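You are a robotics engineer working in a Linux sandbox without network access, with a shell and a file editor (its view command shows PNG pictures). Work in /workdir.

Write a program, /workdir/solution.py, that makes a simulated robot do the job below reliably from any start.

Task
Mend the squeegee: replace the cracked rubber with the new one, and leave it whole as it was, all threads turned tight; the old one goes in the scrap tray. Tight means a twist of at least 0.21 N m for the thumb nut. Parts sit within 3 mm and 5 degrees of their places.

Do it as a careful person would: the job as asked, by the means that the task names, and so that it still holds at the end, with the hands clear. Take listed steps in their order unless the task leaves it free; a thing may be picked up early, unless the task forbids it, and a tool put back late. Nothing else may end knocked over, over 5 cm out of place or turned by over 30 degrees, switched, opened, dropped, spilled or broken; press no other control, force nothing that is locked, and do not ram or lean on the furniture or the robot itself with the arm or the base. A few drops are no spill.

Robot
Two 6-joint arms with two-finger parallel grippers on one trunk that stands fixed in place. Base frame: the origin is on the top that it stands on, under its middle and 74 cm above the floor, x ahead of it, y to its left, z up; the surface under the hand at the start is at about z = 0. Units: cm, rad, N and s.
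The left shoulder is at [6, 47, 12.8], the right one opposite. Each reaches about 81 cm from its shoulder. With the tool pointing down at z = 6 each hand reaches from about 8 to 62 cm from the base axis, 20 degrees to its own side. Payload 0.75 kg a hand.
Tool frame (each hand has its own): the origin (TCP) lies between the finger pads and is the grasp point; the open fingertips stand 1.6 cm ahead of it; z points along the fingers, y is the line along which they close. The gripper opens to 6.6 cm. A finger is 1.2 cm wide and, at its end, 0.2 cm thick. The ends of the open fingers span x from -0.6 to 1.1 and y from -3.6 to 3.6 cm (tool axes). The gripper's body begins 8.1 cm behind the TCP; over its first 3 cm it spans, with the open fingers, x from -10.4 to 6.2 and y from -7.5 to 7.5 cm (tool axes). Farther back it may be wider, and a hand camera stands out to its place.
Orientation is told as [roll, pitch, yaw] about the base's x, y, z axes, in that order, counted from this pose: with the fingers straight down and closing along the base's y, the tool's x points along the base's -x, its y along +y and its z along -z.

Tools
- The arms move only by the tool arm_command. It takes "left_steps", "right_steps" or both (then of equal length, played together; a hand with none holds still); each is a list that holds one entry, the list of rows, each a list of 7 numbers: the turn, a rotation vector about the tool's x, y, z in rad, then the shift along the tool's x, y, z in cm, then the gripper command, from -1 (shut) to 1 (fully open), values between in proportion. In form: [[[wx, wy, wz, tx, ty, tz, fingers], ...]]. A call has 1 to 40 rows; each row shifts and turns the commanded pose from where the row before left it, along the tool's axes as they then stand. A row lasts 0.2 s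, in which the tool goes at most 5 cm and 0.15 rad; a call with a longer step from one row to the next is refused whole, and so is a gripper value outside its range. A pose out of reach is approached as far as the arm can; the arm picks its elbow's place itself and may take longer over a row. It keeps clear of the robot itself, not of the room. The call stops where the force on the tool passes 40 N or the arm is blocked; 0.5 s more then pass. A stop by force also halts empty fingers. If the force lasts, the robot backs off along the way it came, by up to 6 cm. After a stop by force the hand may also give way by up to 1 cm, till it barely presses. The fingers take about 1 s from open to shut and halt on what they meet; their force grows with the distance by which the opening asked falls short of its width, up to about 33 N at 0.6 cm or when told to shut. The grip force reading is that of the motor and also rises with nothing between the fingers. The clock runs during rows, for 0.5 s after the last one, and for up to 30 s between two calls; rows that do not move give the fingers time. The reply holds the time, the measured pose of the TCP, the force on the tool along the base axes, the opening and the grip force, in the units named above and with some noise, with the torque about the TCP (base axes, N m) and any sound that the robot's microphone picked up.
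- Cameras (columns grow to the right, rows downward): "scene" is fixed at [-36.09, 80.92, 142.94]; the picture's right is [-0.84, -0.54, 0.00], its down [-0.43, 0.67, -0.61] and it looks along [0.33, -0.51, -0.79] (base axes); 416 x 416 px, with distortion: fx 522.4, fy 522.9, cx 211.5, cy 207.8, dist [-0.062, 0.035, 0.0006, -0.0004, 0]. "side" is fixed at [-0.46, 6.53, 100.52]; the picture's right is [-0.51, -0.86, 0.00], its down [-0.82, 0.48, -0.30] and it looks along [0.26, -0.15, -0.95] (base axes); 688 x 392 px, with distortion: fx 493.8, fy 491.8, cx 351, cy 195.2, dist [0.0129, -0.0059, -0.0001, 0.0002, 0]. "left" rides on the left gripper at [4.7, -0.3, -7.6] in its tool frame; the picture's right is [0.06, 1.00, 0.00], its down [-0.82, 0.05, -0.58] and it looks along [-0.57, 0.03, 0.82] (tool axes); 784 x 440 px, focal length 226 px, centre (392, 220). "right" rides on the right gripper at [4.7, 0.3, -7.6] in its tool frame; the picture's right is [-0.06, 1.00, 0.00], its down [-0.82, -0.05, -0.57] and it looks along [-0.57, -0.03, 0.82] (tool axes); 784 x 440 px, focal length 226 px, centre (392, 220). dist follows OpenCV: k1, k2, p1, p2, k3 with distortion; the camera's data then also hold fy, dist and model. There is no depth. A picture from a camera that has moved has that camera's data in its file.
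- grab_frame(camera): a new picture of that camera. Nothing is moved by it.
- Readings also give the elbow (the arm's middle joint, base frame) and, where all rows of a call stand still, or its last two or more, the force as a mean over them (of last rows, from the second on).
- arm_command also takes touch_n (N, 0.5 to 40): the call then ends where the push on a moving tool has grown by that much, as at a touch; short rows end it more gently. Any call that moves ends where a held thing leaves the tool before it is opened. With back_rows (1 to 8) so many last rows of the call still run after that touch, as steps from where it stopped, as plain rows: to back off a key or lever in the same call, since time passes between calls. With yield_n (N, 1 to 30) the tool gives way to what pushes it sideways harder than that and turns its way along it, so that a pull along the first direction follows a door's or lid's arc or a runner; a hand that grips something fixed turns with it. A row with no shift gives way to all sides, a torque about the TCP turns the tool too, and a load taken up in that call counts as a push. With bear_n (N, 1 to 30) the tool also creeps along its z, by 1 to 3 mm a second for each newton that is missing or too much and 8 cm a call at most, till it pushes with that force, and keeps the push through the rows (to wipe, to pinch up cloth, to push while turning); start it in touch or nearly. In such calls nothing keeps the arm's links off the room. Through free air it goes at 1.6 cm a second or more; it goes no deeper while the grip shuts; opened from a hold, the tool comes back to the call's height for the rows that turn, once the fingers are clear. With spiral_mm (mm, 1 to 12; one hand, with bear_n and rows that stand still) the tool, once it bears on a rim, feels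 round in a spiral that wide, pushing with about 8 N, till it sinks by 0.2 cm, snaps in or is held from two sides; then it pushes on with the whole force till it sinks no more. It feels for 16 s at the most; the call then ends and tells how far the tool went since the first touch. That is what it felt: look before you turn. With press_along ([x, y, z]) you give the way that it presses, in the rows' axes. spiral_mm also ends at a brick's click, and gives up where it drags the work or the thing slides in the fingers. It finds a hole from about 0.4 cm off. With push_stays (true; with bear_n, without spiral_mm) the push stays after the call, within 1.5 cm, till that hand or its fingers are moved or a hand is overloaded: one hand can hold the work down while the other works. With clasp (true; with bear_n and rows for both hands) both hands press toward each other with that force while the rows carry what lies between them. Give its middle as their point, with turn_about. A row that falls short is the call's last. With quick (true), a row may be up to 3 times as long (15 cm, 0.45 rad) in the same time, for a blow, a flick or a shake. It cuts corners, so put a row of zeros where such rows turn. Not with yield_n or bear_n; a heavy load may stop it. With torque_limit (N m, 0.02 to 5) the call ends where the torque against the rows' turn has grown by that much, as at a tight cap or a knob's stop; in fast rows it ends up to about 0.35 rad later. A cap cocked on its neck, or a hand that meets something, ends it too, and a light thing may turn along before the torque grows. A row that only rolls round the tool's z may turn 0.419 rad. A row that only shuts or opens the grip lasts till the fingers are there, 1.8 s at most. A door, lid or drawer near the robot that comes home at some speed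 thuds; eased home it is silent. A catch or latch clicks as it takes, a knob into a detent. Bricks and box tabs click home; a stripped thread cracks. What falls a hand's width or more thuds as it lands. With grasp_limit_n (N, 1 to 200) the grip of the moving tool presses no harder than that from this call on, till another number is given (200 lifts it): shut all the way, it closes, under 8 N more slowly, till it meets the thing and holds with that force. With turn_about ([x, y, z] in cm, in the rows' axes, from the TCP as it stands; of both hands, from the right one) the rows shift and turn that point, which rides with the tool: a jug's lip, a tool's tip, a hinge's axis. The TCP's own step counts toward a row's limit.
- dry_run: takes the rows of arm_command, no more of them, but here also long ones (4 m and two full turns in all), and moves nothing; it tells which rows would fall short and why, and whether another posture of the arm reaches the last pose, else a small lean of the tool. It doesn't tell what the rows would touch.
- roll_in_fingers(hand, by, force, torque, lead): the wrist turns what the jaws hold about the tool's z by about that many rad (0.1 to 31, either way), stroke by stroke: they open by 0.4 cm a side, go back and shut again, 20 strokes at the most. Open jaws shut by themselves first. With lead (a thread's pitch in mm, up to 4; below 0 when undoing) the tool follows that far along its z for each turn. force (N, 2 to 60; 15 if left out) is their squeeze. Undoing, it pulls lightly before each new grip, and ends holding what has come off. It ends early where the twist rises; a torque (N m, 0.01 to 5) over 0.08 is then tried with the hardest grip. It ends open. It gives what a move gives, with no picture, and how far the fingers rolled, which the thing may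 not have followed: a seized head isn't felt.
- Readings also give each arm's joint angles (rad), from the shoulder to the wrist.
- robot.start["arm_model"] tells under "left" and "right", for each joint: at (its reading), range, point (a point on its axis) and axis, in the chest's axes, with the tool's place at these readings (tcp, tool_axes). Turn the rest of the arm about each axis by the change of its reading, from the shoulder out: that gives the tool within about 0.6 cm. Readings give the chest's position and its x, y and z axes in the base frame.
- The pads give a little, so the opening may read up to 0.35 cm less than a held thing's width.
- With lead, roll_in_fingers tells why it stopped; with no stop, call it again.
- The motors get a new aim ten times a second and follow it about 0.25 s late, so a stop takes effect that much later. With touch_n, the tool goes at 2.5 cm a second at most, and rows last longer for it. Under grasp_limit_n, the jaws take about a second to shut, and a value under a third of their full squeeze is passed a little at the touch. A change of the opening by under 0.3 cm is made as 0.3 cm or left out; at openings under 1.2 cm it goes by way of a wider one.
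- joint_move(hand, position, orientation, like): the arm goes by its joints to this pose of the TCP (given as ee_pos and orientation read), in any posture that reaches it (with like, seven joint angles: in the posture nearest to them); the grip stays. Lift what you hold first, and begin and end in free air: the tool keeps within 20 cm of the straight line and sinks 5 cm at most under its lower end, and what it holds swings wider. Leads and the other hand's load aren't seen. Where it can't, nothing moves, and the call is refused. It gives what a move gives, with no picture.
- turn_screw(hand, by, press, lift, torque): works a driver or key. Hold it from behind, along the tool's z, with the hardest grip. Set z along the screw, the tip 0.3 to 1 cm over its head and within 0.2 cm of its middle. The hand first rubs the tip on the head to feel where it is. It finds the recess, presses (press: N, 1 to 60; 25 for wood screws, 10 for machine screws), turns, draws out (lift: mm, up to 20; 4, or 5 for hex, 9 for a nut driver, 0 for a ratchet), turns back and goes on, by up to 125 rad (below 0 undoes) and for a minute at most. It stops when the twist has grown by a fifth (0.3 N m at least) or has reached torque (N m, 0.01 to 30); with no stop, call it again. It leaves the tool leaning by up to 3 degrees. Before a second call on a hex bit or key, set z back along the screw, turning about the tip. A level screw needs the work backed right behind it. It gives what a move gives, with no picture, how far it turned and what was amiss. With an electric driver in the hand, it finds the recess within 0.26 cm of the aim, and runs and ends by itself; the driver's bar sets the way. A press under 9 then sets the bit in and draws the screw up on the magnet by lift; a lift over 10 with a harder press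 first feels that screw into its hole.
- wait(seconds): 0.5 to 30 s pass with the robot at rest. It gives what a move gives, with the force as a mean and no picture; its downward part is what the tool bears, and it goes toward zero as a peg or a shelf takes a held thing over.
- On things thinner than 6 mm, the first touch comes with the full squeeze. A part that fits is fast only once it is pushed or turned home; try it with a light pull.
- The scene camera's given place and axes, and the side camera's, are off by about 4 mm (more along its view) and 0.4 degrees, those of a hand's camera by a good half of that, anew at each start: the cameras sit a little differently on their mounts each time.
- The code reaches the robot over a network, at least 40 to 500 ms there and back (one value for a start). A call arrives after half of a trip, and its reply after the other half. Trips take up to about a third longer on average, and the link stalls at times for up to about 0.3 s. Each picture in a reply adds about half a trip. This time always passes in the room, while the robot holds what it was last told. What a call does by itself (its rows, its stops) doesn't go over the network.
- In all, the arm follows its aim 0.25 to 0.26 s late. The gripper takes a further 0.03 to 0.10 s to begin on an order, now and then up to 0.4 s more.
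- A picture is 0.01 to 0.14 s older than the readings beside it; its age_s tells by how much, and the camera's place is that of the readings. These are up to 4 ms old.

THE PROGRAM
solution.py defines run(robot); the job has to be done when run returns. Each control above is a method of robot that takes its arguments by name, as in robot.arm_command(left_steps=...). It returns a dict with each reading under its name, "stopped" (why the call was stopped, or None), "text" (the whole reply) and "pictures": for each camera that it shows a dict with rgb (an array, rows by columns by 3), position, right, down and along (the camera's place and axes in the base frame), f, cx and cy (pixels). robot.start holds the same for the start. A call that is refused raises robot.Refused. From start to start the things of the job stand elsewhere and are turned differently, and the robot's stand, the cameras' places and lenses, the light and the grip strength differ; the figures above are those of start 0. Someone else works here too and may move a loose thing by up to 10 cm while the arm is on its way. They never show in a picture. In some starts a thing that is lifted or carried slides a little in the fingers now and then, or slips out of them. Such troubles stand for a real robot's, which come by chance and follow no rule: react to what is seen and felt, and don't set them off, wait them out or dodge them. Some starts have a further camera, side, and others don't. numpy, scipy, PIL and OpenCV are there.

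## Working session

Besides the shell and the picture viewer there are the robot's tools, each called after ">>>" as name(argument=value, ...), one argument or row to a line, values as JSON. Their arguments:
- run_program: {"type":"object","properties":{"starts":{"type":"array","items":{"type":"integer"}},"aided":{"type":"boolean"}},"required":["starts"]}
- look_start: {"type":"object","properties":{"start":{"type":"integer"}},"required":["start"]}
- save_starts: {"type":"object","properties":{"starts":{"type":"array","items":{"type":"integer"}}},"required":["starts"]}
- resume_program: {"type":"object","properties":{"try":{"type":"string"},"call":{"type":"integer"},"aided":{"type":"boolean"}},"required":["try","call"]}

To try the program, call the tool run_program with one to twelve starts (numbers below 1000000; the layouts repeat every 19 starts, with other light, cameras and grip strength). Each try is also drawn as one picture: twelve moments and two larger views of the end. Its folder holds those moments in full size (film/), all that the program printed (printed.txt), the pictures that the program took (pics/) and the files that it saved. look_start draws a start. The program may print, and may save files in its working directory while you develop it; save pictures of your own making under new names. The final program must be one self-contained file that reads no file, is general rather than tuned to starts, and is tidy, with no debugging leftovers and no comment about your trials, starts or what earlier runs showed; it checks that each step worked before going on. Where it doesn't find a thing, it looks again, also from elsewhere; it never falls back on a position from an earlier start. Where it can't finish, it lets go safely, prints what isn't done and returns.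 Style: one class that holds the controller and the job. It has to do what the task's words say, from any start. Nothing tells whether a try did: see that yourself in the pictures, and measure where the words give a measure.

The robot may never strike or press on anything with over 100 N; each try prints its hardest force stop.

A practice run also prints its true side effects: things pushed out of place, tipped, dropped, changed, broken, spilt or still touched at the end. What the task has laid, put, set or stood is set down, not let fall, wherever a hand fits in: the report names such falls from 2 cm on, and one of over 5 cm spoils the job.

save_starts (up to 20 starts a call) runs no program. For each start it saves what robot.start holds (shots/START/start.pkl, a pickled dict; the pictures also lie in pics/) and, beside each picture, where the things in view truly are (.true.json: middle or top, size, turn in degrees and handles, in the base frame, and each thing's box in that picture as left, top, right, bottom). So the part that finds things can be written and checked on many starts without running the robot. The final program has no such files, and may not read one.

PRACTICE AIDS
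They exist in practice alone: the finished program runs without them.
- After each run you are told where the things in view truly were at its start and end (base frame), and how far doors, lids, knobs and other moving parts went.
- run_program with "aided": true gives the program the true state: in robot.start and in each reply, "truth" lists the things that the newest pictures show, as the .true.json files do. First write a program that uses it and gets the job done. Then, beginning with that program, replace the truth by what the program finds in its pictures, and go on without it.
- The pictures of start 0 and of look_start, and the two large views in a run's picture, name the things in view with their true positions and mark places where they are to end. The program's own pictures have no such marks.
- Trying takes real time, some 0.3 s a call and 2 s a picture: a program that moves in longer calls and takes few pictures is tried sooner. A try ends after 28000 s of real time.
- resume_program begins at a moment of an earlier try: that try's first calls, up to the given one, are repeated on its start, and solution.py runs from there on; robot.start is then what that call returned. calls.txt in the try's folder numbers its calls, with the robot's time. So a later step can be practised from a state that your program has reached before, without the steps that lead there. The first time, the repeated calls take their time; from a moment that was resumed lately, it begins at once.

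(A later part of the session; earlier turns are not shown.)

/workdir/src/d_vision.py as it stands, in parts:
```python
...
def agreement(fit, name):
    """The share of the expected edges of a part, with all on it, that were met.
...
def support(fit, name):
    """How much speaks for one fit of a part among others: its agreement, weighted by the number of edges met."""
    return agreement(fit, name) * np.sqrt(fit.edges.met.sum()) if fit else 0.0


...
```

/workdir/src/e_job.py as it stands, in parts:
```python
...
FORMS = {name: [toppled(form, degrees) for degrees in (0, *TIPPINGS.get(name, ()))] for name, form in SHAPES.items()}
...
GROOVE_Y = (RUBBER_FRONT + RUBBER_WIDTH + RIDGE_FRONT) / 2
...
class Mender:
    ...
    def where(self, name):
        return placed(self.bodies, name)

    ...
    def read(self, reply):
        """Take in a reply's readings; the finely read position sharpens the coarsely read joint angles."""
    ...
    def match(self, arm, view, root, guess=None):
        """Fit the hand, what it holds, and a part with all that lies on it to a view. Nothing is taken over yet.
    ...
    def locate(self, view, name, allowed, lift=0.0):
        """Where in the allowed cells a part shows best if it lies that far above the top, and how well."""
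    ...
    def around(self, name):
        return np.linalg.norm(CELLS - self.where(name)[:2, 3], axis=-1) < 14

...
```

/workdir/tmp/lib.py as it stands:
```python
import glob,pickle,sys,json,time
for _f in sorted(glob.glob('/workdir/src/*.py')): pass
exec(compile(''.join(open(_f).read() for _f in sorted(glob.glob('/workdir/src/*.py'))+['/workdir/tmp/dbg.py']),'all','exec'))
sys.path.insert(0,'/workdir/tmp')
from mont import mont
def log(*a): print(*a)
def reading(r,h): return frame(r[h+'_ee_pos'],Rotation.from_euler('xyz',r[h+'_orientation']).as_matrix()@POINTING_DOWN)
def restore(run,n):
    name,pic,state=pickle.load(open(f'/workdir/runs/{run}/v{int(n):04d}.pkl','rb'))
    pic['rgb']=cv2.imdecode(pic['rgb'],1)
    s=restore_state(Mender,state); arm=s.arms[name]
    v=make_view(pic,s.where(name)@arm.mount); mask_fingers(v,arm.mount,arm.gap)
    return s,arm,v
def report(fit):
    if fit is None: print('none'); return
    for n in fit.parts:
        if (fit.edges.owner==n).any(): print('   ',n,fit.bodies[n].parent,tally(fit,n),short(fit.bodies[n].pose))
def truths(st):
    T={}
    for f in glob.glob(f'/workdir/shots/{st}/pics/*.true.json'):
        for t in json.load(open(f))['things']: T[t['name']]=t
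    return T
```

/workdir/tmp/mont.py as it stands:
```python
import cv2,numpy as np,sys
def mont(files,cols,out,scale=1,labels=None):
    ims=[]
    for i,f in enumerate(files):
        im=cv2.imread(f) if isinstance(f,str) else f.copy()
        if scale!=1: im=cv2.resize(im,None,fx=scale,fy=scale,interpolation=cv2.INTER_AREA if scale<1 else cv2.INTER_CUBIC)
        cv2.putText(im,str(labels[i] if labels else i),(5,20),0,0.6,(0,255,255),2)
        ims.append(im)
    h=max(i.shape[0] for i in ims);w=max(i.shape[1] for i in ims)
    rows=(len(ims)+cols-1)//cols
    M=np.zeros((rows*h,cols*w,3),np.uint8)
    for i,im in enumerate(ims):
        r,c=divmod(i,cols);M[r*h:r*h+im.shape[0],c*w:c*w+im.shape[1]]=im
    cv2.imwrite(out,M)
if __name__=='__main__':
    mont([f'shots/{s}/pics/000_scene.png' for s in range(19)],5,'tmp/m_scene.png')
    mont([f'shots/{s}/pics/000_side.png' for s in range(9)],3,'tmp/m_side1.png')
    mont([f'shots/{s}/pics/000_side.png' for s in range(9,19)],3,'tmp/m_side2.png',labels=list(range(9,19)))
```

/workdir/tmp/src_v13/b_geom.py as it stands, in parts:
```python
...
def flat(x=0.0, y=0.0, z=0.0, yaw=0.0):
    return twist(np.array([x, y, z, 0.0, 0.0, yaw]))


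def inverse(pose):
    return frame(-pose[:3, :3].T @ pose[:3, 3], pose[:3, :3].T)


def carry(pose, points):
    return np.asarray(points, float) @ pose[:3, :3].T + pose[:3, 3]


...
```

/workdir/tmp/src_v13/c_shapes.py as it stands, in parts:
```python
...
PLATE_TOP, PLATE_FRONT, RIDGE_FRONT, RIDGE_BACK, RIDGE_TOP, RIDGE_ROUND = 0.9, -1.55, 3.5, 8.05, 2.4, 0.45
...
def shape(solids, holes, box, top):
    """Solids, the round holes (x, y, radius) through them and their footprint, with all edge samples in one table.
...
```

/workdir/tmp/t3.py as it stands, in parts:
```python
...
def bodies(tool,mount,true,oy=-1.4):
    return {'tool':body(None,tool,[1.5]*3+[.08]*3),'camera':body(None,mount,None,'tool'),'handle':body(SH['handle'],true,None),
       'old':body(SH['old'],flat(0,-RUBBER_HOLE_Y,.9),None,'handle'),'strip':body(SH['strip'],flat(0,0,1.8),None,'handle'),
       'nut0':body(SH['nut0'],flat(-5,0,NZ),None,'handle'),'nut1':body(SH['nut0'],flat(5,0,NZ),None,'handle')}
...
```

```bash
cd /workdir; cat > tmp/nutsel.py <<'E'
exec(open('/workdir/tmp/lib.py').read())
D=pickle.load(open('/workdir/tmp/nuteval0.pkl','rb'))+pickle.load(open('/workdir/tmp/nuteval1.pkl','rb'))
D.sort(key=lambda d:(d[0],d[3]))
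def err(P,T):
    c=carry(P,(0,0,1.0)); t=carry(T,(0,0,1.0))
    return np.linalg.norm(c-t), np.degrees(np.arccos(np.clip(P[:3,2]@T[:3,2],-1,1)))
def cur(rows,plate=False,w=1.0,d=1,q=1):
    base=[r for r in rows if r['kind'] in('track','top')]
    W=lambda r: r['s']*(1.0 if (r['borne'][d] and not r['sunk'][q]) else w)
    cands=list(base)
    if max([r['a'] for r in base],default=0)<0.85:
        A=[r for r in rows if r['kind']=='askew' or plate and r['kind']=='plate']
        if A:
            b=max(A,key=W)
            if b['a']>=0.55: cands.append(b)
    if not cands: return None
    odds={'track':1,'top':0.95}
    return max(cands,key=lambda r:W(r)*odds.get(r['kind'],0.91))
variants={'cur':dict(),'plate':dict(plate=True),'w.6':dict(w=.6),'plate w.6':dict(plate=True,w=.6),'plate w.6 d0':dict(plate=True,w=.6,d=0),'plate w.6 d0 q2':dict(plate=True,w=.6,d=0,q=2),'plate w.6 d2':dict(plate=True,w=.6,d=2),'plate w.75':dict(plate=True,w=.75),'w.6 d0':dict(w=.6,d=0)}
print(len(D), sum(d[4] is not None for d in D))
for k,kw in variants.items():
    E=[]
    for _,run,name,c,T,rows in D:
        if T is None: continue
        r=cur(rows,**kw)
        E.append(err(r['P'],T) if r else (9,180))
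    E=np.array(E)
    print(f"{k:18s} good {( (E[:,0]<0.5)&(E[:,1]<25)).sum()} near {((E[:,0]<0.5)).sum()} of {len(E)}")
for k,run,name,c,T,rows in D:
    out=[]
    for v in ('cur','plate w.6'):
        r=cur(rows,**variants[v])
        if r is None: out.append('none'); continue
        cc=carry(r['P'],(0,0,1.0))
        out.append(f"{r['kind']:5s} a{r['a']:.2f} c{np.round(cc,1)} ax{np.round(r['P'][:3,2],1)}"+(" e%.1f %3.0f"%err(r['P'],T) if T is not None else ''))
    print(k,run[-8:],c,' | '.join(out))
E
python tmp/nutsel.py | cut -c1-170
```

```text
106 95
cur                good 64 near 69 of 95
plate              good 65 near 70 of 95
w.6                good 67 near 72 of 95
plate w.6          good 68 near 73 of 95
plate w.6 d0       good 66 near 72 of 95
plate w.6 d0 q2    good 65 near 72 of 95
plate w.6 d2       good 68 near 73 of 95
plate w.75         good 68 near 73 of 95
w.6 d0             good 64 near 71 of 95
0 start134 540 askew a0.98 c[-4.4  4.6  2.6] ax[-0.  0. -1.] e0.5   2 | askew a0.98 c[-4.4  4.6  2.6] ax[-0.  0. -1.] e0.5   2
0 start134 543 track a0.92 c[-4.5  4.1  2.9] ax[-0. -0. -1.] e0.0   0 | track a0.92 c[-4.5  4.1  2.9] ax[-0. -0. -1.] e0.0   0
1 start137 485 askew a0.81 c[-1.6  3.5  2.2] ax[ 0.4 -0.9  0.2] e0.7 151 | askew a0.75 c[-1.2  2.8  2.4] ax[0.1 1.  0. ] e0.2   2
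1 start137 488 askew a0.73 c[-1.4  3.   2.2] ax[ 0.1  1.  -0. ] e0.1   2 | askew a0.73 c[-1.4  3.   2.2] ax[ 0.1  1.  -0. ] e0.1   2
2 start206 530 askew a0.94 c[-4.2  2.9  3. ] ax[0.  0.6 0.8] e0.3   0 | askew a0.94 c[-4.2  2.9  3. ] ax[0.  0.6 0.8] e0.3   0
2 start206 533 track a0.94 c[-4.1  2.7  3.2] ax[0.  0.6 0.8] e0.1   1 | track a0.94 c[-4.1  2.7  3.2] ax[0.  0.6 0.8] e0.1   1
3 start206 576 askew a0.99 c[-5.4  2.9  2.7] ax[ 0.1 -0.1  1. ] e0.1   4 | askew a0.99 c[-5.4  2.9  2.7] ax[ 0.1 -0.1  1. ] e0.1   4
3 start206 579 track a0.97 c[-5.3  2.8  2.8] ax[ 0.  -0.1  1. ] e0.1   0 | track a0.97 c[-5.3  2.8  2.8] ax[ 0.  -0.1  1. ] e0.1   0
4 start206 739 askew a1.00 c[ 6.8 -3.6  2.8] ax[0. 0. 1.] e0.1   1 | askew a1.00 c[ 6.8 -3.6  2.8] ax[0. 0. 1.] e0.1   1
4 start206 742 track a0.83 c[ 6.8 -3.5  2.8] ax[0. 0. 1.] e0.0   0 | track a0.83 c[ 6.8 -3.5  2.8] ax[0. 0. 1.] e0.0   0
5 start206 760 askew a1.00 c[8.4 4.1 3.6] ax[-0.  0.  1.] e0.1   0 | askew a1.00 c[8.4 4.1 3.6] ax[-0.  0.  1.] e0.1   0
5 start206 763 track a1.00 c[8.2 4.2 3.5] ax[-0.  0.  1.] e0.1   1 | track a1.00 c[8.2 4.2 3.5] ax[-0.  0.  1.] e0.1   1
6 start207 504 askew a0.87 c[-1.9  2.4  2.7] ax[ 0.  -0.3  1. ] e0.2   2 | askew a0.87 c[-1.9  2.4  2.7] ax[ 0.  -0.3  1. ] e0.2   2
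6 start207 507 track a0.96 c[-1.8  2.5  2.8] ax[ 0.  -0.3  1. ] e0.1   0 | track a0.96 c[-1.8  2.5  2.8] ax[ 0.  -0.3  1. ] e0.1   0
7 start207 522 askew a0.97 c[-7.6 -1.   3.4] ax[-0.  0.  1.] e0.3   1 | askew a0.97 c[-7.6 -1.   3.4] ax[-0.  0.  1.] e0.3   1
7 start207 525 track a0.96 c[-7.5 -1.   3.5] ax[-0. -0.  1.] e0.1   0 | track a0.96 c[-7.5 -1.   3.5] ax[-0. -0.  1.] e0.1   0
8 start207 657 askew a0.88 c[6.  1.9 2.5] ax[ 0.   0.5 -0.9] e0.0   1 | askew a0.86 c[6.2 2.1 2.7] ax[ 0.   0.5 -0.8] e0.4   1
8 start207 660 track a0.83 c[6.  1.9 2.5] ax[ 0.   0.5 -0.9] e0.0   1 | track a0.83 c[6.  1.9 2.5] ax[ 0.   0.5 -0.9] e0.0   1
9 start163 178 none | none
9 start163 181 askew a1.00 c[-1.3 -3.4  2.6] ax[-0. -0.  1.] e0.6   1 | askew a1.00 c[-1.3 -3.4  2.6] ax[-0. -0.  1.] e0.6   1
9 start163 184 track a1.00 c[-1.8 -3.5  2.8] ax[ 0. -0.  1.] e0.1   1 | track a1.00 c[-1.8 -3.5  2.8] ax[ 0. -0.  1.] e0.1   1
10 start208 445 askew a0.83 c[-0.6  2.2  2.8] ax[ 0.1 -0.7 -0.7] e0.4  15 | askew a0.83 c[-0.6  2.2  2.8] ax[ 0.1 -0.7 -0.7] e0.4  15
10 start208 448 track a0.88 c[-0.5  2.2  2.5] ax[ 0.  -0.8 -0.6] e0.2   9 | track a0.88 c[-0.5  2.2  2.5] ax[ 0.  -0.8 -0.6] e0.2   9
11 start208 664 none | none
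11 start208 667 none | none
11 start208 672 askew a0.99 c[-0.4  0.8  3.7] ax[0. 0. 1.] e0.2   1 | askew a0.99 c[-0.4  0.8  3.7] ax[0. 0. 1.] e0.2   1
11 start208 675 track a0.97 c[-0.4  0.9  3.7] ax[0. 0. 1.] e0.1   0 | track a0.97 c[-0.4  0.9  3.7] ax[0. 0. 1.] e0.1   0
12 start208 690 askew a0.97 c[2.  2.3 3.1] ax[0.  0.5 0.9] e0.2   1 | askew a0.97 c[2.  2.3 3.1] ax[0.  0.5 0.9] e0.2   1
12 start208 693 track a0.91 c[2.1 2.3 3.2] ax[0.  0.5 0.9] e0.0   1 | track a0.91 c[2.1 2.3 3.2] ax[0.  0.5 0.9] e0.0   1
13 start209 381 askew a0.94 c[-1.8  4.5  3.4] ax[0.1 0.  1. ] e0.4   4 | askew a0.94 c[-1.8  4.5  3.4] ax[0.1 0.  1. ] e0.4   4
13 start209 384 askew a0.95 c[-2.1  4.1  3.6] ax[0.2 0.9 0.3] e0.8  72 | askew a0.95 c[-2.1  4.1  3.6] ax[0.2 0.9 0.3] e0.8  72
13 start209 387 askew a0.99 c[-1.7  5.2  3.3] ax[ 0.1 -0.1  1. ] e0.4   5 | askew a0.99 c[-1.7  5.2  3.3] ax[ 0.1 -0.1  1. ] e0.4   5
13 start209 390 track a0.99 c[-1.8  4.9  3.6] ax[ 0. -0.  1.] e0.0   0 | track a0.99 c[-1.8  4.9  3.6] ax[ 0. -0.  1.] e0.0   0
14 start209 517 top   a0.76 c[ 2.4 -5.6  0.5] ax[-0.  0. -1.] e0.1   0 | top   a0.76 c[ 2.4 -5.6  0.5] ax[-0.  0. -1.] e0.1   0
14 start209 520 track a0.78 c[ 2.5 -5.6  0.5] ax[-0.  0. -1.] e0.0   0 | track a0.78 c[ 2.5 -5.6  0.5] ax[-0.  0. -1.] e0.0   0
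15 start209 601 askew a0.97 c[3.6 2.3 3.1] ax[0.  0.6 0.8] e0.2   0 | askew a0.97 c[3.6 2.3 3.1] ax[0.  0.6 0.8] e0.2   0
15 start209 604 track a0.96 c[3.7 2.2 3.2] ax[0.  0.6 0.8] e0.0   0 | track a0.96 c[3.7 2.2 3.2] ax[0.  0.6 0.8] e0.0   0
16 start210 703 askew a0.83 c[7.4 7.6 3.2] ax[ 0.  0. -1.] e0.0   0 | askew a0.83 c[7.4 7.6 3.2] ax[ 0.  0. -1.] e0.0   0
16 start210 706 track a0.85 c[7.4 7.6 3.2] ax[ 0.  0. -1.] e0.1   0 | track a0.85 c[7.4 7.6 3.2] ax[ 0.  0. -1.] e0.1   0
17 start210 795 askew a0.61 c[ 7.9 -3.7  2.9] ax[0.4 0.7 0.6] e0.3 141 | askew a0.61 c[ 7.9 -3.7  2.9] ax[0.4 0.7 0.6] e0.3 141
17 start210 798 askew a0.70 c[ 7.7 -4.4  3.2] ax[-0.3 -0.9 -0.2] e0.9  10 | askew a0.70 c[ 7.7 -4.4  3.2] ax[-0.3 -0.9 -0.2] e0.9  10
17 start210 801 askew a0.83 c[ 8.1 -3.4  2.9] ax[-0.2 -1.   0. ] e0.3   1 | askew a0.83 c[ 8.1 -3.4  2.9] ax[-0.2 -1.   0. ] e0.3   1
18 start211 855 askew a0.84 c[ 7.  -3.4  2.3] ax[-0.  -0.7  0.8] e1.1   2 | askew a0.74 c[ 6.8 -2.9  3. ] ax[-0.  -0.7  0.7] e0.2   2
18 start211 858 track a0.94 c[ 6.8 -2.8  3.1] ax[-0.  -0.7  0.7] e0.1   1 | track a0.94 c[ 6.8 -2.8  3.1] ax[-0.  -0.7  0.7] e0.1   1
19 start211 1035 top   a0.40 c[ 1.  -3.9  1.4] ax[-0.5  0.9 -0. ] e1.6  90 | top   a0.40 c[ 1.  -3.9  1.4] ax[-0.5  0.9 -0. ] e1.6  90
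19 start211 1038 askew a0.69 c[ 1.6 -3.8  2.7] ax[ 0. -0.  1.] e0.2   1 | askew a0.69 c[ 1.6 -3.8  2.7] ax[ 0. -0.  1.] e0.2   1
19 start211 1041 track a1.00 c[ 1.6 -3.9  2.9] ax[ 0. -0.  1.] e0.1   1 | track a1.00 c[ 1.6 -3.9  2.9] ax[ 0. -0.  1.] e0.1   1
20 start213 678 top   a0.65 c[5.7 1.9 1.4] ax[-0. -1.  0.] e1.3  12 | askew a0.60 c[6.  2.1 2. ] ax[ 0.  -1.   0.1] e0.7  15
20 start213 681 top   a0.54 c[5.9 1.8 1.4] ax[-0. -1.  0.] e1.3  12 | top   a0.54 c[5.9 1.8 1.4] ax[-0. -1.  0.] e1.3  12
20 start213 684 askew a0.65 c[6.3 3.  2.3] ax[-0.  -1.   0.2] e0.3  23 | askew a0.65 c[6.3 3.  2.3] ax[-0.  -1.   0.2] e0.3  23
21 start213 746 askew a0.87 c[ 7.9 -3.3  2.8] ax[-0. -0.  1.] e0.1   2 | askew a0.87 c[ 7.9 -3.3  2.8] ax[-0. -0.  1.] e0.1   2
21 start213 749 track a0.94 c[ 7.9 -3.4  2.9] ax[-0. -0.  1.] e0.0   1 | track a0.94 c[ 7.9 -3.4  2.9] ax[-0. -0.  1.] e0.0   1
22 start214 463 askew a0.88 c[-2.6 -3.2  2.4] ax[-0. -0. -1.] e0.1   0 | askew a0.88 c[-2.6 -3.2  2.4] ax[-0. -0. -1.] e0.1   0
22 start214 466 track a0.90 c[-2.6 -3.1  2.3] ax[-0. -0. -1.] e0.0   0 | track a0.90 c[-2.6 -3.1  2.3] ax[-0. -0. -1.] e0.0   0
23 start214 662 askew a0.77 c[2.9 2.2 3.4] ax[-0.   0.7  0.7] e0.2   2 | askew a0.77 c[2.9 2.2 3.4] ax[-0.   0.7  0.7] e0.2   2
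23 start214 665 askew a0.61 c[2.8 2.4 3.3] ax[0.  1.  0.2] e0.3  37 | askew a0.61 c[2.8 2.3 3.3] ax[0.  1.  0.2] e0.2  37
23 start214 668 askew a1.00 c[2.9 2.1 3.1] ax[-0.1  0.7  0.7] e0.1   2 | askew a1.00 c[2.9 2.1 3.1] ax[-0.1  0.7  0.7] e0.1   2
23 start214 671 track a0.97 c[2.9 2.1 3.2] ax[-0.1  0.7  0.7] e0.1   4 | track a0.97 c[2.9 2.1 3.2] ax[-0.1  0.7  0.7] e0.1   4
24 start214 712 askew a0.85 c[4.8 2.5 2.3] ax[-0.   0.7 -0.7] e0.1   0 | askew a0.85 c[4.8 2.5 2.3] ax[-0.   0.7 -0.7] e0.1   0
24 start214 715 track a0.73 c[4.8 2.6 2.4] ax[-0.   0.7 -0.7] e0.0   0 | track a0.73 c[4.8 2.6 2.4] ax[-0.   0.7 -0.7] e0.0   0
25 start215 449 askew a0.99 c[-7.6  2.6  2.9] ax[-0.   0.1  1. ] e0.2   1 | askew a0.99 c[-7.6  2.6  2.9] ax[-0.   0.1  1. ] e0.2   1
25 start215 452 track a0.93 c[-7.5  2.5  3. ] ax[-0.   0.1  1. ] e0.1   1 | track a0.93 c[-7.5  2.5  3. ] ax[-0.   0.1  1. ] e0.1   1
26 start215 573 askew a0.92 c[ 4.4 -2.9  2.8] ax[ 0. -0.  1.] e0.1   1 | askew a0.92 c[ 4.4 -2.9  2.8] ax[ 0. -0.  1.] e0.1   1
26 start215 576 track a0.85 c[ 4.3 -3.   2.8] ax[0. 0. 1.] e0.0   0 | track a0.85 c[ 4.3 -3.   2.8] ax[0. 0. 1.] e0.0   0
27 start215 591 askew a1.00 c[1.6 0.6 3.4] ax[ 0. -0.  1.] e0.4   2 | askew a1.00 c[1.6 0.6 3.4] ax[ 0. -0.  1.] e0.4   2
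27 start215 594 track a1.00 c[1.9 0.5 3.5] ax[ 0. -0.  1.] e0.1   1 | track a1.00 c[1.9 0.5 3.5] ax[ 0. -0.  1.] e0.1   1
28 start220 98 top   a0.93 c[-9.2 -5.7  0.5] ax[ 0.  0. -1.] e0.4   0 | top   a0.93 c[-9.2 -5.7  0.5] ax[ 0.  0. -1.] e0.4   0
28 start220 101 track a0.93 c[-9.3 -5.5  0.5] ax[ 0.  0. -1.] e0.2   0 | track a0.93 c[-9.3 -5.5  0.5] ax[ 0.  0. -1.] e0.2   0
29 start228 738 askew a0.80 c[-3.7  2.5  3.2] ax[ 1. -0.  0.] e0.2   0 | askew a0.80 c[-3.7  2.5  3.2] ax[ 1. -0.  0.] e0.2   0
29 start228 742 track a0.81 c[-3.5  2.8  3. ] ax[ 1. -0.  0.] e0.2   0 | track a0.81 c[-3.5  2.8  3. ] ax[ 1. -0.  0.] e0.2   0
30 start229 611 askew a0.72 c[-1.   3.5  2.1] ax[ 0.  -1.   0.2] e0.9 169 | askew a0.67 c[-1.   2.7  2.6] ax[-0.  1.  0.] e0.2   4
30 start229 614 askew a0.72 c[-0.9  2.9  2.2] ax[ 0.   0.8 -0.6] e0.4  37 | askew a0.72 c[-0.9  2.9  2.2] ax[ 0.   0.8 -0.6] e0.4  37
30 start229 617 top   a0.39 c[-1.   0.9  1.4] ax[0.5 0.9 0. ] e2.1  29 | top   a0.39 c[-1.   0.9  1.4] ax[0.5 0.9 0. ] e2.1  29
30 start229 620 top   a0.45 c[-1.7  1.4  0.5] ax[ 0.  0. -1.] e2.6  88 | top   a0.45 c[-1.7  1.4  0.5] ax[ 0.  0. -1.] e2.6  88
30 start229 623 askew a0.60 c[-0.7  2.3  2.4] ax[-0.4 -0.5  0.8] e0.4 124 | askew a0.60 c[-0.7  2.3  2.4] ax[-0.4 -0.5  0.8] e0.4 124
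30 start229 626 askew a0.71 c[-0.7  3.   2.1] ax[ 0.   1.  -0.1] e0.5   4 | askew a0.71 c[-0.7  3.   2.1] ax[ 0.   1.  -0.1] e0.5   4
30 start229 629 top   a0.45 c[-1.4  0.9  1.4] ax[0.5 0.9 0. ] e2.2  31 | top   a0.45 c[-1.4  0.9  1.4] ax[0.5 0.9 0. ] e2.2  31
30 start229 636 askew a0.56 c[-0.8  2.1  2.5] ax[0.1 0.9 0.4] e0.6  29 | askew a0.56 c[-0.8  2.1  2.5] ax[0.1 0.9 0.4] e0.6  29
30 start229 639 askew a0.74 c[-0.8  2.7  2.7] ax[ 0.  1. -0.] e0.2   1 | askew a0.74 c[-0.8  2.7  2.7] ax[ 0.  1. -0.] e0.2   1
30 start229 642 askew a0.64 c[-0.8  1.3  1.1] ax[-0.5 -0.5  0.7] e2.1 123 | track a0.34 c[-0.9  2.3  3.3] ax[-0.  1.  0.] e0.9   3
30 start229 649 askew a0.72 c[-0.7  3.1  2. ] ax[ 0.  1. -0.] e0.6   1 | askew a0.72 c[-0.7  3.1  2. ] ax[ 0.  1. -0.] e0.6   1
31 start230 565 askew a0.61 c[-4.3  1.8  1.3] ax[0.2 0.9 0.4] e1.6  40 | askew a0.55 c[-2.5  2.1  3.5] ax[-0.2  0.8 -0.6] e1.5  27
31 start230 568 top   a0.74 c[-3.7  1.6  1.4] ax[-0.1  1.   0. ] e1.4  11 | plate a0.76 c[-3.6  2.1  2.3] ax[-0.  1.  0.] e0.5  11
31 start230 571 askew a0.71 c[-3.8  2.6  2.3] ax[-0.   1.  -0.2] e0.7   4 | askew a0.71 c[-3.8  2.6  2.3] ax[-0.   1.  -0.2] e0.7   4
32 start232 579 askew a0.92 c[-1.9  1.   3.2] ax[-0. -0. -1.] e0.1   0 | askew a0.92 c[-1.9  1.   3.2] ax[-0. -0. -1.] e0.1   0
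32 start232 582 track a0.92 c[-1.9  1.   3.2] ax[-0. -0. -1.] e0.0   0 | track a0.92 c[-1.9  1.   3.2] ax[-0. -0. -1.] e0.0   0
33 start232 674 askew a0.70 c[-4.3 -5.9  1.2] ax[-0.1  0.8  0.6] e0.4 140 | askew a0.70 c[-4.3 -5.9  1.2] ax[-0.1  0.8  0.6] e0.4 140
33 start232 677 top   a0.91 c[-4.3 -5.6  1.4] ax[-0.3 -1.   0. ] e0.2   4 | top   a0.91 c[-4.3 -5.6  1.4] ax[-0.3 -1.   0. ] e0.2   4
33 start232 680 track a0.88 c[-4.2 -5.6  1.4] ax[-0.3 -1.   0. ] e0.1   1 | track a0.88 c[-4.2 -5.6  1.4] ax[-0.3 -1.   0. ] e0.1   1
34 start233 640 askew a0.96 c[-2.5  0.4  3.6] ax[-0. -0.  1.] e0.2   1 | askew a0.96 c[-2.5  0.4  3.6] ax[-0. -0.  1.] e0.2   1
34 start233 643 track a0.96 c[-2.6  0.3  3.7] ax[-0. -0.  1.] e0.0   0 | track a0.96 c[-2.6  0.3  3.7] ax[-0. -0.  1.] e0.0   0
35 start229 890 askew a0.58 c[1.1 1.5 0.7] ax[ 0.1  0.4 -0.9] e2.0  65 | askew a0.56 c[2.2 2.5 2.3] ax[-0.5  0.5 -0.7] e0.8  60
35 start229 893 top   a0.42 c[1.7 1.3 1.4] ax[-0.3 -1.  -0. ] e1.7 163 | top   a0.42 c[1.7 1.3 1.4] ax[-0.3 -1.  -0. ] e1.7 163
35 start229 900 askew a0.77 c[2.3 2.9 2.1] ax[-0.1  1.  -0.1] e0.9   8 | askew a0.77 c[2.3 2.9 2.1] ax[-0.1  1.  -0.1] e0.9   8
35 start229 903 track a0.78 c[2.3 2.8 2.2] ax[-0.1  1.  -0.1] e0.8   9 | track a0.78 c[2.3 2.8 2.2] ax[-0.1  1.  -0.1] e0.8   9
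36 start229 949 askew a0.59 c[4.7 2.4 2.9] ax[-0.5 -0.7  0.5] | askew a0.59 c[4.7 2.4 2.9] ax[-0.5 -0.7  0.5]
36 start229 952 askew a0.56 c[5.2 2.2 2.3] ax[0.2 0.9 0.5] | askew a0.56 c[5.2 2.2 2.3] ax[0.2 0.9 0.5]
36 start229 955 askew a0.65 c[5.3 2.9 2.2] ax[-0.1 -0.9  0.4] | askew a0.65 c[5.3 2.9 2.2] ax[-0.1 -0.9  0.4]
36 start229 958 askew a0.57 c[5.1 1.7 1.6] ax[-0.  -0.3  0.9] | track a0.33 c[5.3 2.7 2.8] ax[-0.1 -1.   0.2]
36 start229 961 track a0.51 c[5.1 1.3 1.3] ax[-0.1 -0.5  0.9] | track a0.51 c[5.1 1.3 1.3] ax[-0.1 -0.5  0.9]
37 start230 538 askew a0.94 c[-4.   2.9  2.2] ax[ 0.1  0.9 -0.5] | askew a0.94 c[-4.   2.9  2.2] ax[ 0.1  0.9 -0.5]
37 start230 541 askew a0.59 c[-4.1  2.7  2.5] ax[-0.1 -1.  -0.1] | askew a0.59 c[-4.1  2.7  2.5] ax[-0.1 -1.  -0.1]
37 start230 544 askew a0.87 c[-4.1  3.   2.3] ax[ 0.1  0.9 -0.4] | askew a0.87 c[-4.1  3.   2.3] ax[ 0.1  0.9 -0.4]
37 start230 547 askew a0.59 c[-4.1  2.2  2.3] ax[-0.2 -1.   0.1] | askew a0.59 c[-4.1  2.2  2.3] ax[-0.2 -1.   0.1]
37 start230 550 askew a0.87 c[-4.   3.   2.6] ax[ 0.1  1.  -0.3] | askew a0.87 c[-4.   3.   2.6] ax[ 0.1  1.  -0.3]
37 start230 553 track a0.89 c[-4.   3.   2.5] ax[ 0.1  0.9 -0.3] | track a0.89 c[-4.   3.   2.5] ax[ 0.1  0.9 -0.3]
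```

```bash
cd /workdir; cat > tmp/nutgr.py <<'E'
exec(open('/workdir/tmp/lib.py').read())
part=int(sys.argv[1]); D=pickle.load(open(f'/workdir/tmp/nuteval{part}.pkl','rb')); out=[]
for k,run,name,c,T,rows in D:
    s,arm,v=restore(run,c)
    H=s.where('handle'); res=[]
    guess,score=s.locate(v,name,s.around(name),1.5)
    if score>0.15:
        x,y,_=carry(inverse(H),guess[:3,3])
        if abs(y-GROOVE_Y)<2.5 and abs(x)<10:
            for dx in (-0.5,0,0.5):
              for turn in (np.pi/2,-np.pi/2):
                f=s.match(arm,v,name,(FORMS[name][2],H@flat(x+dx,GROOVE_Y,PLATE_TOP,turn),np.array([0.25,1.0,0.1,0.001,0.1,0.08])))
                if f is None: continue
                b=f.bodies[name]; P=b.pose@b.shape.lie
                res.append(dict(kind='groove',a=agreement(f,name),s=support(f,name),P=inverse(H)@P,dx=dx))
    out.append((k,run,name,c,T,rows,res))
pickle.dump(out,open(f'/workdir/tmp/nutgr{part}.pkl','wb'))
E
(python tmp/nutgr.py 0 & python tmp/nutgr.py 1; wait); cat > tmp/nutgr2.py <<'E'
exec(open('/workdir/tmp/lib.py').read())
D=pickle.load(open('/workdir/tmp/nutgr0.pkl','rb'))+pickle.load(open('/workdir/tmp/nutgr1.pkl','rb'))
D.sort(key=lambda d:(d[0],d[3]))
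for k,run,name,c,T,rows,res in D:
    if not res: continue
    b=max([r for r in rows if r['kind']!='plate'],key=lambda r:r['s'],default=dict(a=0,s=0))
    o=[]
    for sg in (1,-1):
        r=max([r for r in res if r['P'][1,2]*sg>0],key=lambda r:r['s'])
        o.append(f"{sg:+d} a{r['a']:.2f} s{r['s']:.1f} c{np.round(carry(r['P'],(0,0,1.)),1)}")
    print(k,c,f"free a{b['a']:.2f} s{b['s']:.1f}",'T' , None if T is None else np.round(T[:3,2],1),' | '.join(o))
E
python tmp/nutgr2.py
```

```text
0 540 free a0.98 s9.2 T [ 0. -0. -1.] +1 a0.32 s1.5 c[-5.   2.7  2.3] | -1 a0.45 s2.2 c[-3.5  2.7  2.3]
0 543 free a0.93 s9.0 T [ 0. -0. -1.] +1 a0.23 s1.0 c[-5.2  2.5  2.3] | -1 a0.24 s1.0 c[-5.   2.5  2.3]
1 485 free a0.81 s5.1 T [0.1 1.  0. ] +1 a0.74 s4.4 c[-1.3  2.6  2.3] | -1 a0.74 s4.0 c[-1.3  2.6  2.3]
1 488 free a0.73 s6.0 T [0.1 1.  0. ] +1 a0.66 s5.0 c[-1.3  2.7  2.3] | -1 a0.41 s2.1 c[-1.4  2.3  2.2]
2 530 free a0.94 s7.4 T [0.  0.6 0.8] +1 a0.37 s2.1 c[-4.3  2.8  2.3] | -1 a0.39 s2.2 c[-4.3  2.8  2.3]
2 533 free a0.95 s8.3 T [0.  0.6 0.8] +1 a0.43 s2.7 c[-4.   2.8  2.3] | -1 a0.44 s2.6 c[-4.   2.7  2.3]
3 576 free a0.99 s8.7 T [-0.  -0.1  1. ] +1 a0.37 s2.1 c[-5.2  2.5  2.3] | -1 a0.29 s1.4 c[-5.4  2.5  2.3]
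3 579 free a0.99 s8.7 T [-0.  -0.1  1. ] +1 a0.29 s1.5 c[-5.1  2.5  2.3] | -1 a0.22 s1.0 c[-5.1  2.3  2.3]
5 760 free a1.00 s8.8 T [-0.  0.  1.] +1 a0.19 s0.7 c[8.5 2.2 2.3] | -1 a0.45 s2.7 c[8.5 2.9 2.3]
5 763 free a1.00 s8.8 T [-0.  0.  1.] +1 a0.18 s0.6 c[8.5 2.1 2.3] | -1 a0.40 s2.3 c[8.5 2.9 2.3]
6 504 free a0.87 s7.2 T [ 0.  -0.3  1. ] +1 a0.21 s0.6 c[-1.9  2.7  2.3] | -1 a0.28 s1.4 c[-2.   2.4  2.3]
6 507 free a0.97 s8.6 T [ 0.  -0.3  1. ] +1 a0.41 s2.4 c[-1.9  2.4  2.3] | -1 a0.47 s3.0 c[-1.8  2.2  2.3]
8 657 free a0.88 s8.0 T [ 0.   0.5 -0.8] +1 a0.36 s2.0 c[5.9 2.  2.3] | -1 a0.38 s2.2 c[5.9 2.2 2.3]
8 660 free a0.83 s7.3 T [ 0.   0.5 -0.8] +1 a0.29 s1.4 c[7.3 2.4 2.3] | -1 a0.30 s1.6 c[5.9 2.3 2.3]
10 445 free a0.83 s4.9 T [ 0.  -0.9 -0.5] +1 a0.56 s3.9 c[-0.5  2.6  2.3] | -1 a0.45 s2.7 c[-0.6  2.5  2.3]
10 448 free a0.91 s5.7 T [ 0.  -0.9 -0.5] +1 a0.52 s3.6 c[-0.5  2.6  2.3] | -1 a0.50 s3.2 c[-0.5  2.5  2.3]
11 672 free a0.99 s8.5 T [0. 0. 1.] +1 a0.61 s4.5 c[-0.4  2.1  2.2] | -1 a0.62 s4.3 c[-0.4  2.4  2.2]
11 675 free a0.97 s8.5 T [0. 0. 1.] +1 a0.33 s1.8 c[-0.4  2.3  2.3] | -1 a0.59 s4.0 c[-0.5  2.4  2.2]
12 690 free a0.97 s8.4 T [0.  0.5 0.8] +1 a0.31 s1.3 c[1.5 2.6 2.3] | -1 a0.40 s1.7 c[1.4 2.6 2.3]
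12 693 free a0.91 s7.8 T [0.  0.5 0.8] +1 a0.44 s2.8 c[2.3 2.5 2.3] | -1 a0.45 s2.7 c[2.3 2.6 2.3]
13 381 free a0.94 s8.1 T [ 0. -0.  1.] +1 a0.41 s2.4 c[-2.   2.5  2.3] | -1 a0.40 s2.4 c[-1.9  2.5  2.2]
13 384 free a0.95 s8.2 T [ 0. -0.  1.] +1 a0.58 s3.9 c[-2.2  2.5  2.3] | -1 a0.51 s3.4 c[-2.3  2.5  2.3]
15 601 free a0.97 s8.6 T [0.  0.6 0.8] +1 a0.32 s1.4 c[3.4 2.8 2.3] | -1 a0.38 s1.5 c[3.3 2.6 2.3]
15 604 free a0.99 s8.8 T [0.  0.6 0.8] +1 a0.50 s3.1 c[3.6 2.1 2.3] | -1 a0.33 s1.9 c[3.8 2.5 2.3]
20 678 free a0.65 s4.7 T [-0.  -1.  -0.2] +1 a0.49 s3.0 c[6.4 2.3 2.3] | -1 a0.50 s3.4 c[6.3 2.4 2.3]
20 681 free a0.54 s3.8 T [-0.  -1.  -0.2] +1 a0.39 s2.2 c[6.4 2.3 2.3] | -1 a0.52 s3.6 c[6.3 2.3 2.3]
20 684 free a0.65 s4.7 T [-0.  -1.  -0.2] +1 a0.49 s3.4 c[6.2 2.3 2.3] | -1 a0.66 s4.8 c[6.2 2.3 2.3]
23 662 free a0.77 s5.5 T [-0.   0.7  0.7] +1 a0.47 s3.1 c[2.1 2.5 2.3] | -1 a0.43 s2.5 c[2.3 2.5 2.3]
23 665 free a0.61 s4.6 T [-0.   0.7  0.7] +1 a0.47 s3.1 c[2.7 2.6 2.3] | -1 a0.50 s3.2 c[2.7 2.6 2.3]
23 668 free a1.00 s8.9 T [-0.   0.7  0.7] +1 a0.50 s3.2 c[2.8 2.1 2.3] | -1 a0.30 s1.6 c[2.2 2.5 2.3]
23 671 free a1.00 s8.9 T [-0.   0.7  0.7] +1 a0.47 s2.8 c[2.9 2.  2.3] | -1 a0.30 s1.6 c[2.9 2.5 2.3]
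24 712 free a0.85 s7.5 T [-0.   0.7 -0.7] +1 a0.57 s3.9 c[4.8 2.5 2.3] | -1 a0.49 s3.4 c[4.8 2.5 2.3]
24 715 free a0.71 s5.2 T [-0.   0.7 -0.7] +1 a0.62 s4.2 c[4.8 2.2 2.3] | -1 a0.51 s3.4 c[4.9 2.2 2.3]
25 449 free a0.99 s8.5 T [-0.   0.1  1. ] +1 a0.57 s4.1 c[-8.   2.5  2.3] | -1 a0.55 s3.6 c[-8.   2.6  2.3]
25 452 free a0.95 s8.0 T [-0.   0.1  1. ] +1 a0.52 s3.6 c[-7.8  2.5  2.3] | -1 a0.40 s2.3 c[-7.9  2.5  2.3]
27 591 free a1.00 s8.7 T [-0. -0.  1.] +1 a0.27 s1.0 c[-0.1  2.3  2.3] | -1 a0.33 s1.2 c[1.5 2.4 2.3]
27 594 free a1.00 s8.8 T [-0. -0.  1.] +1 a0.27 s1.1 c[1.7 2.4 2.3] | -1 a0.30 s1.1 c[1.6 2.4 2.3]
29 738 free a0.80 s6.8 T [ 1. -0.  0.] +1 a0.53 s3.6 c[-2.9  2.8  2.3] | -1 a0.47 s2.9 c[-3.3  2.6  2.3]
29 742 free a0.81 s7.0 T [ 1. -0.  0.] +1 a0.62 s2.4 c[-3.1  2.4  2.3] | -1 a0.21 s0.5 c[-3.1  2.4  2.3]
30 611 free a0.72 s5.4 T [-0.  1. -0.] +1 a0.71 s5.7 c[-0.9  2.7  2.3] | -1 a0.64 s4.4 c[-1.   2.7  2.3]
30 614 free a0.72 s6.1 T [-0.  1. -0.] +1 a0.71 s5.6 c[-0.9  2.7  2.3] | -1 a0.55 s3.6 c[-0.9  2.3  2.2]
30 617 free a0.49 s3.0 T [-0.  1. -0.] +1 a0.38 s2.1 c[-0.8  2.   2.3] | -1 a0.41 s2.5 c[-0.8  2.   2.3]
30 620 free a0.54 s3.5 T [-0.  1. -0.] +1 a0.41 s2.4 c[-0.9  2.6  2.3] | -1 a0.44 s2.8 c[-0.9  2.1  2.3]
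30 623 free a0.60 s4.2 T [-0.  1. -0.] +1 a0.39 s2.2 c[-0.7  2.6  2.3] | -1 a0.43 s2.7 c[-0.8  1.9  2.3]
30 626 free a0.71 s5.6 T [-0.  1. -0.] +1 a0.74 s6.0 c[-0.8  2.7  2.3] | -1 a0.37 s1.9 c[-1.1  2.1  2.3]
30 629 free a0.53 s3.3 T [-0.  1. -0.] +1 a0.39 s2.2 c[-0.9  2.   2.3] | -1 a0.37 s2.2 c[-0.9  2.   2.3]
30 636 free a0.56 s3.7 T [-0.  1. -0.] +1 a0.38 s2.1 c[-0.8  2.6  2.3] | -1 a0.48 s3.1 c[-0.9  2.1  2.3]
30 639 free a0.74 s6.0 T [-0.  1. -0.] +1 a0.78 s6.5 c[-0.9  2.7  2.3] | -1 a0.53 s3.4 c[-0.9  2.3  2.3]
30 642 free a0.64 s3.5 T [-0.  1. -0.] +1 a0.45 s2.6 c[-0.9  1.9  2.3] | -1 a0.47 s3.1 c[-0.8  2.   2.3]
30 649 free a0.72 s5.7 T [-0.  1. -0.] +1 a0.70 s5.5 c[-0.8  2.7  2.3] | -1 a0.68 s4.9 c[-0.8  2.7  2.3]
31 565 free a0.61 s4.3 T [-0.1  1.  -0.2] +1 a0.15 s0.3 c[-3.6  2.4  2.3] | -1 a0.33 s0.9 c[-3.6  2.4  2.3]
31 571 free a0.71 s5.8 T [-0.1  1.  -0.2] +1 a0.72 s6.0 c[-3.8  2.7  2.3] | -1 a0.69 s5.1 c[-3.8  2.7  2.3]
32 579 free a0.92 s8.6 T [-0. -0. -1.] +1 a0.49 s3.2 c[-1.8  2.6  2.3] | -1 a0.46 s2.7 c[-1.8  2.6  2.3]
32 582 free a0.92 s8.6 T [-0. -0. -1.] +1 a0.53 s3.7 c[-2.1  2.6  2.3] | -1 a0.55 s3.6 c[-1.9  2.6  2.3]
34 640 free a0.96 s8.3 T [-0. -0.  1.] +1 a0.40 s2.4 c[-2.2  2.5  2.3] | -1 a0.37 s2.0 c[-2.1  2.5  2.3]
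34 643 free a0.97 s8.5 T [-0. -0.  1.] +1 a0.35 s1.6 c[-3.7  2.2  2.3] | -1 a0.34 s1.5 c[-3.4  2.3  2.3]
35 890 free a0.58 s4.3 T [0. 1. 0.] +1 a0.53 s2.9 c[2.2 2.6 2.3] | -1 a0.46 s3.0 c[2.2 2.1 2.3]
35 893 free a0.53 s3.3 T [0. 1. 0.] +1 a0.36 s2.0 c[2.2 2.6 2.3] | -1 a0.46 s2.6 c[2.2 2.6 2.3]
35 900 free a0.77 s6.4 T [0. 1. 0.] +1 a0.78 s6.5 c[2.3 2.7 2.3] | -1 a0.74 s5.5 c[2.3 2.7 2.3]
35 903 free a0.78 s6.4 T [0. 1. 0.] +1 a0.72 s5.8 c[2.3 2.7 2.3] | -1 a0.65 s4.7 c[2.3 2.3 2.2]
36 949 free a0.59 s4.0 T None +1 a0.58 s2.5 c[5.3 2.4 2.3] | -1 a0.27 s0.7 c[5.4 2.5 2.3]
36 952 free a0.56 s3.7 T None +1 a0.58 s3.9 c[5.2 2.4 2.3] | -1 a0.45 s2.9 c[5.2 2.4 2.3]
36 955 free a0.65 s4.7 T None +1 a0.54 s3.8 c[5.3 2.5 2.3] | -1 a0.51 s3.3 c[5.3 2.5 2.3]
36 958 free a0.57 s3.9 T None +1 a0.47 s2.9 c[5.3 2.5 2.3] | -1 a0.37 s2.1 c[5.3 2.4 2.3]
36 961 free a0.51 s3.3 T None +1 a0.54 s3.5 c[5.3 2.5 2.3] | -1 a0.44 s2.8 c[5.3 2.4 2.3]
37 538 free a0.94 s8.7 T None +1 a0.61 s4.6 c[-4.   2.6  2.3] | -1 a0.66 s4.8 c[-3.9  2.6  2.3]
37 541 free a0.59 s4.4 T None +1 a0.57 s3.9 c[-4.1  2.4  2.3] | -1 a0.60 s4.5 c[-4.   2.5  2.3]
37 544 free a0.87 s8.2 T None +1 a0.54 s3.8 c[-4.   2.5  2.3] | -1 a0.61 s4.3 c[-4.1  2.5  2.3]
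37 547 free a0.59 s4.4 T None +1 a0.60 s4.2 c[-4.1  2.4  2.3] | -1 a0.60 s4.5 c[-4.   2.4  2.3]
37 550 free a0.87 s8.2 T None +1 a0.64 s4.9 c[-4.2  2.9  2.3] | -1 a0.64 s4.6 c[-4.1  2.6  2.3]
37 553 free a0.89 s8.2 T None +1 a0.54 s3.8 c[-4.   2.5  2.2] | -1 a0.64 s4.6 c[-4.1  2.6  2.3]
```

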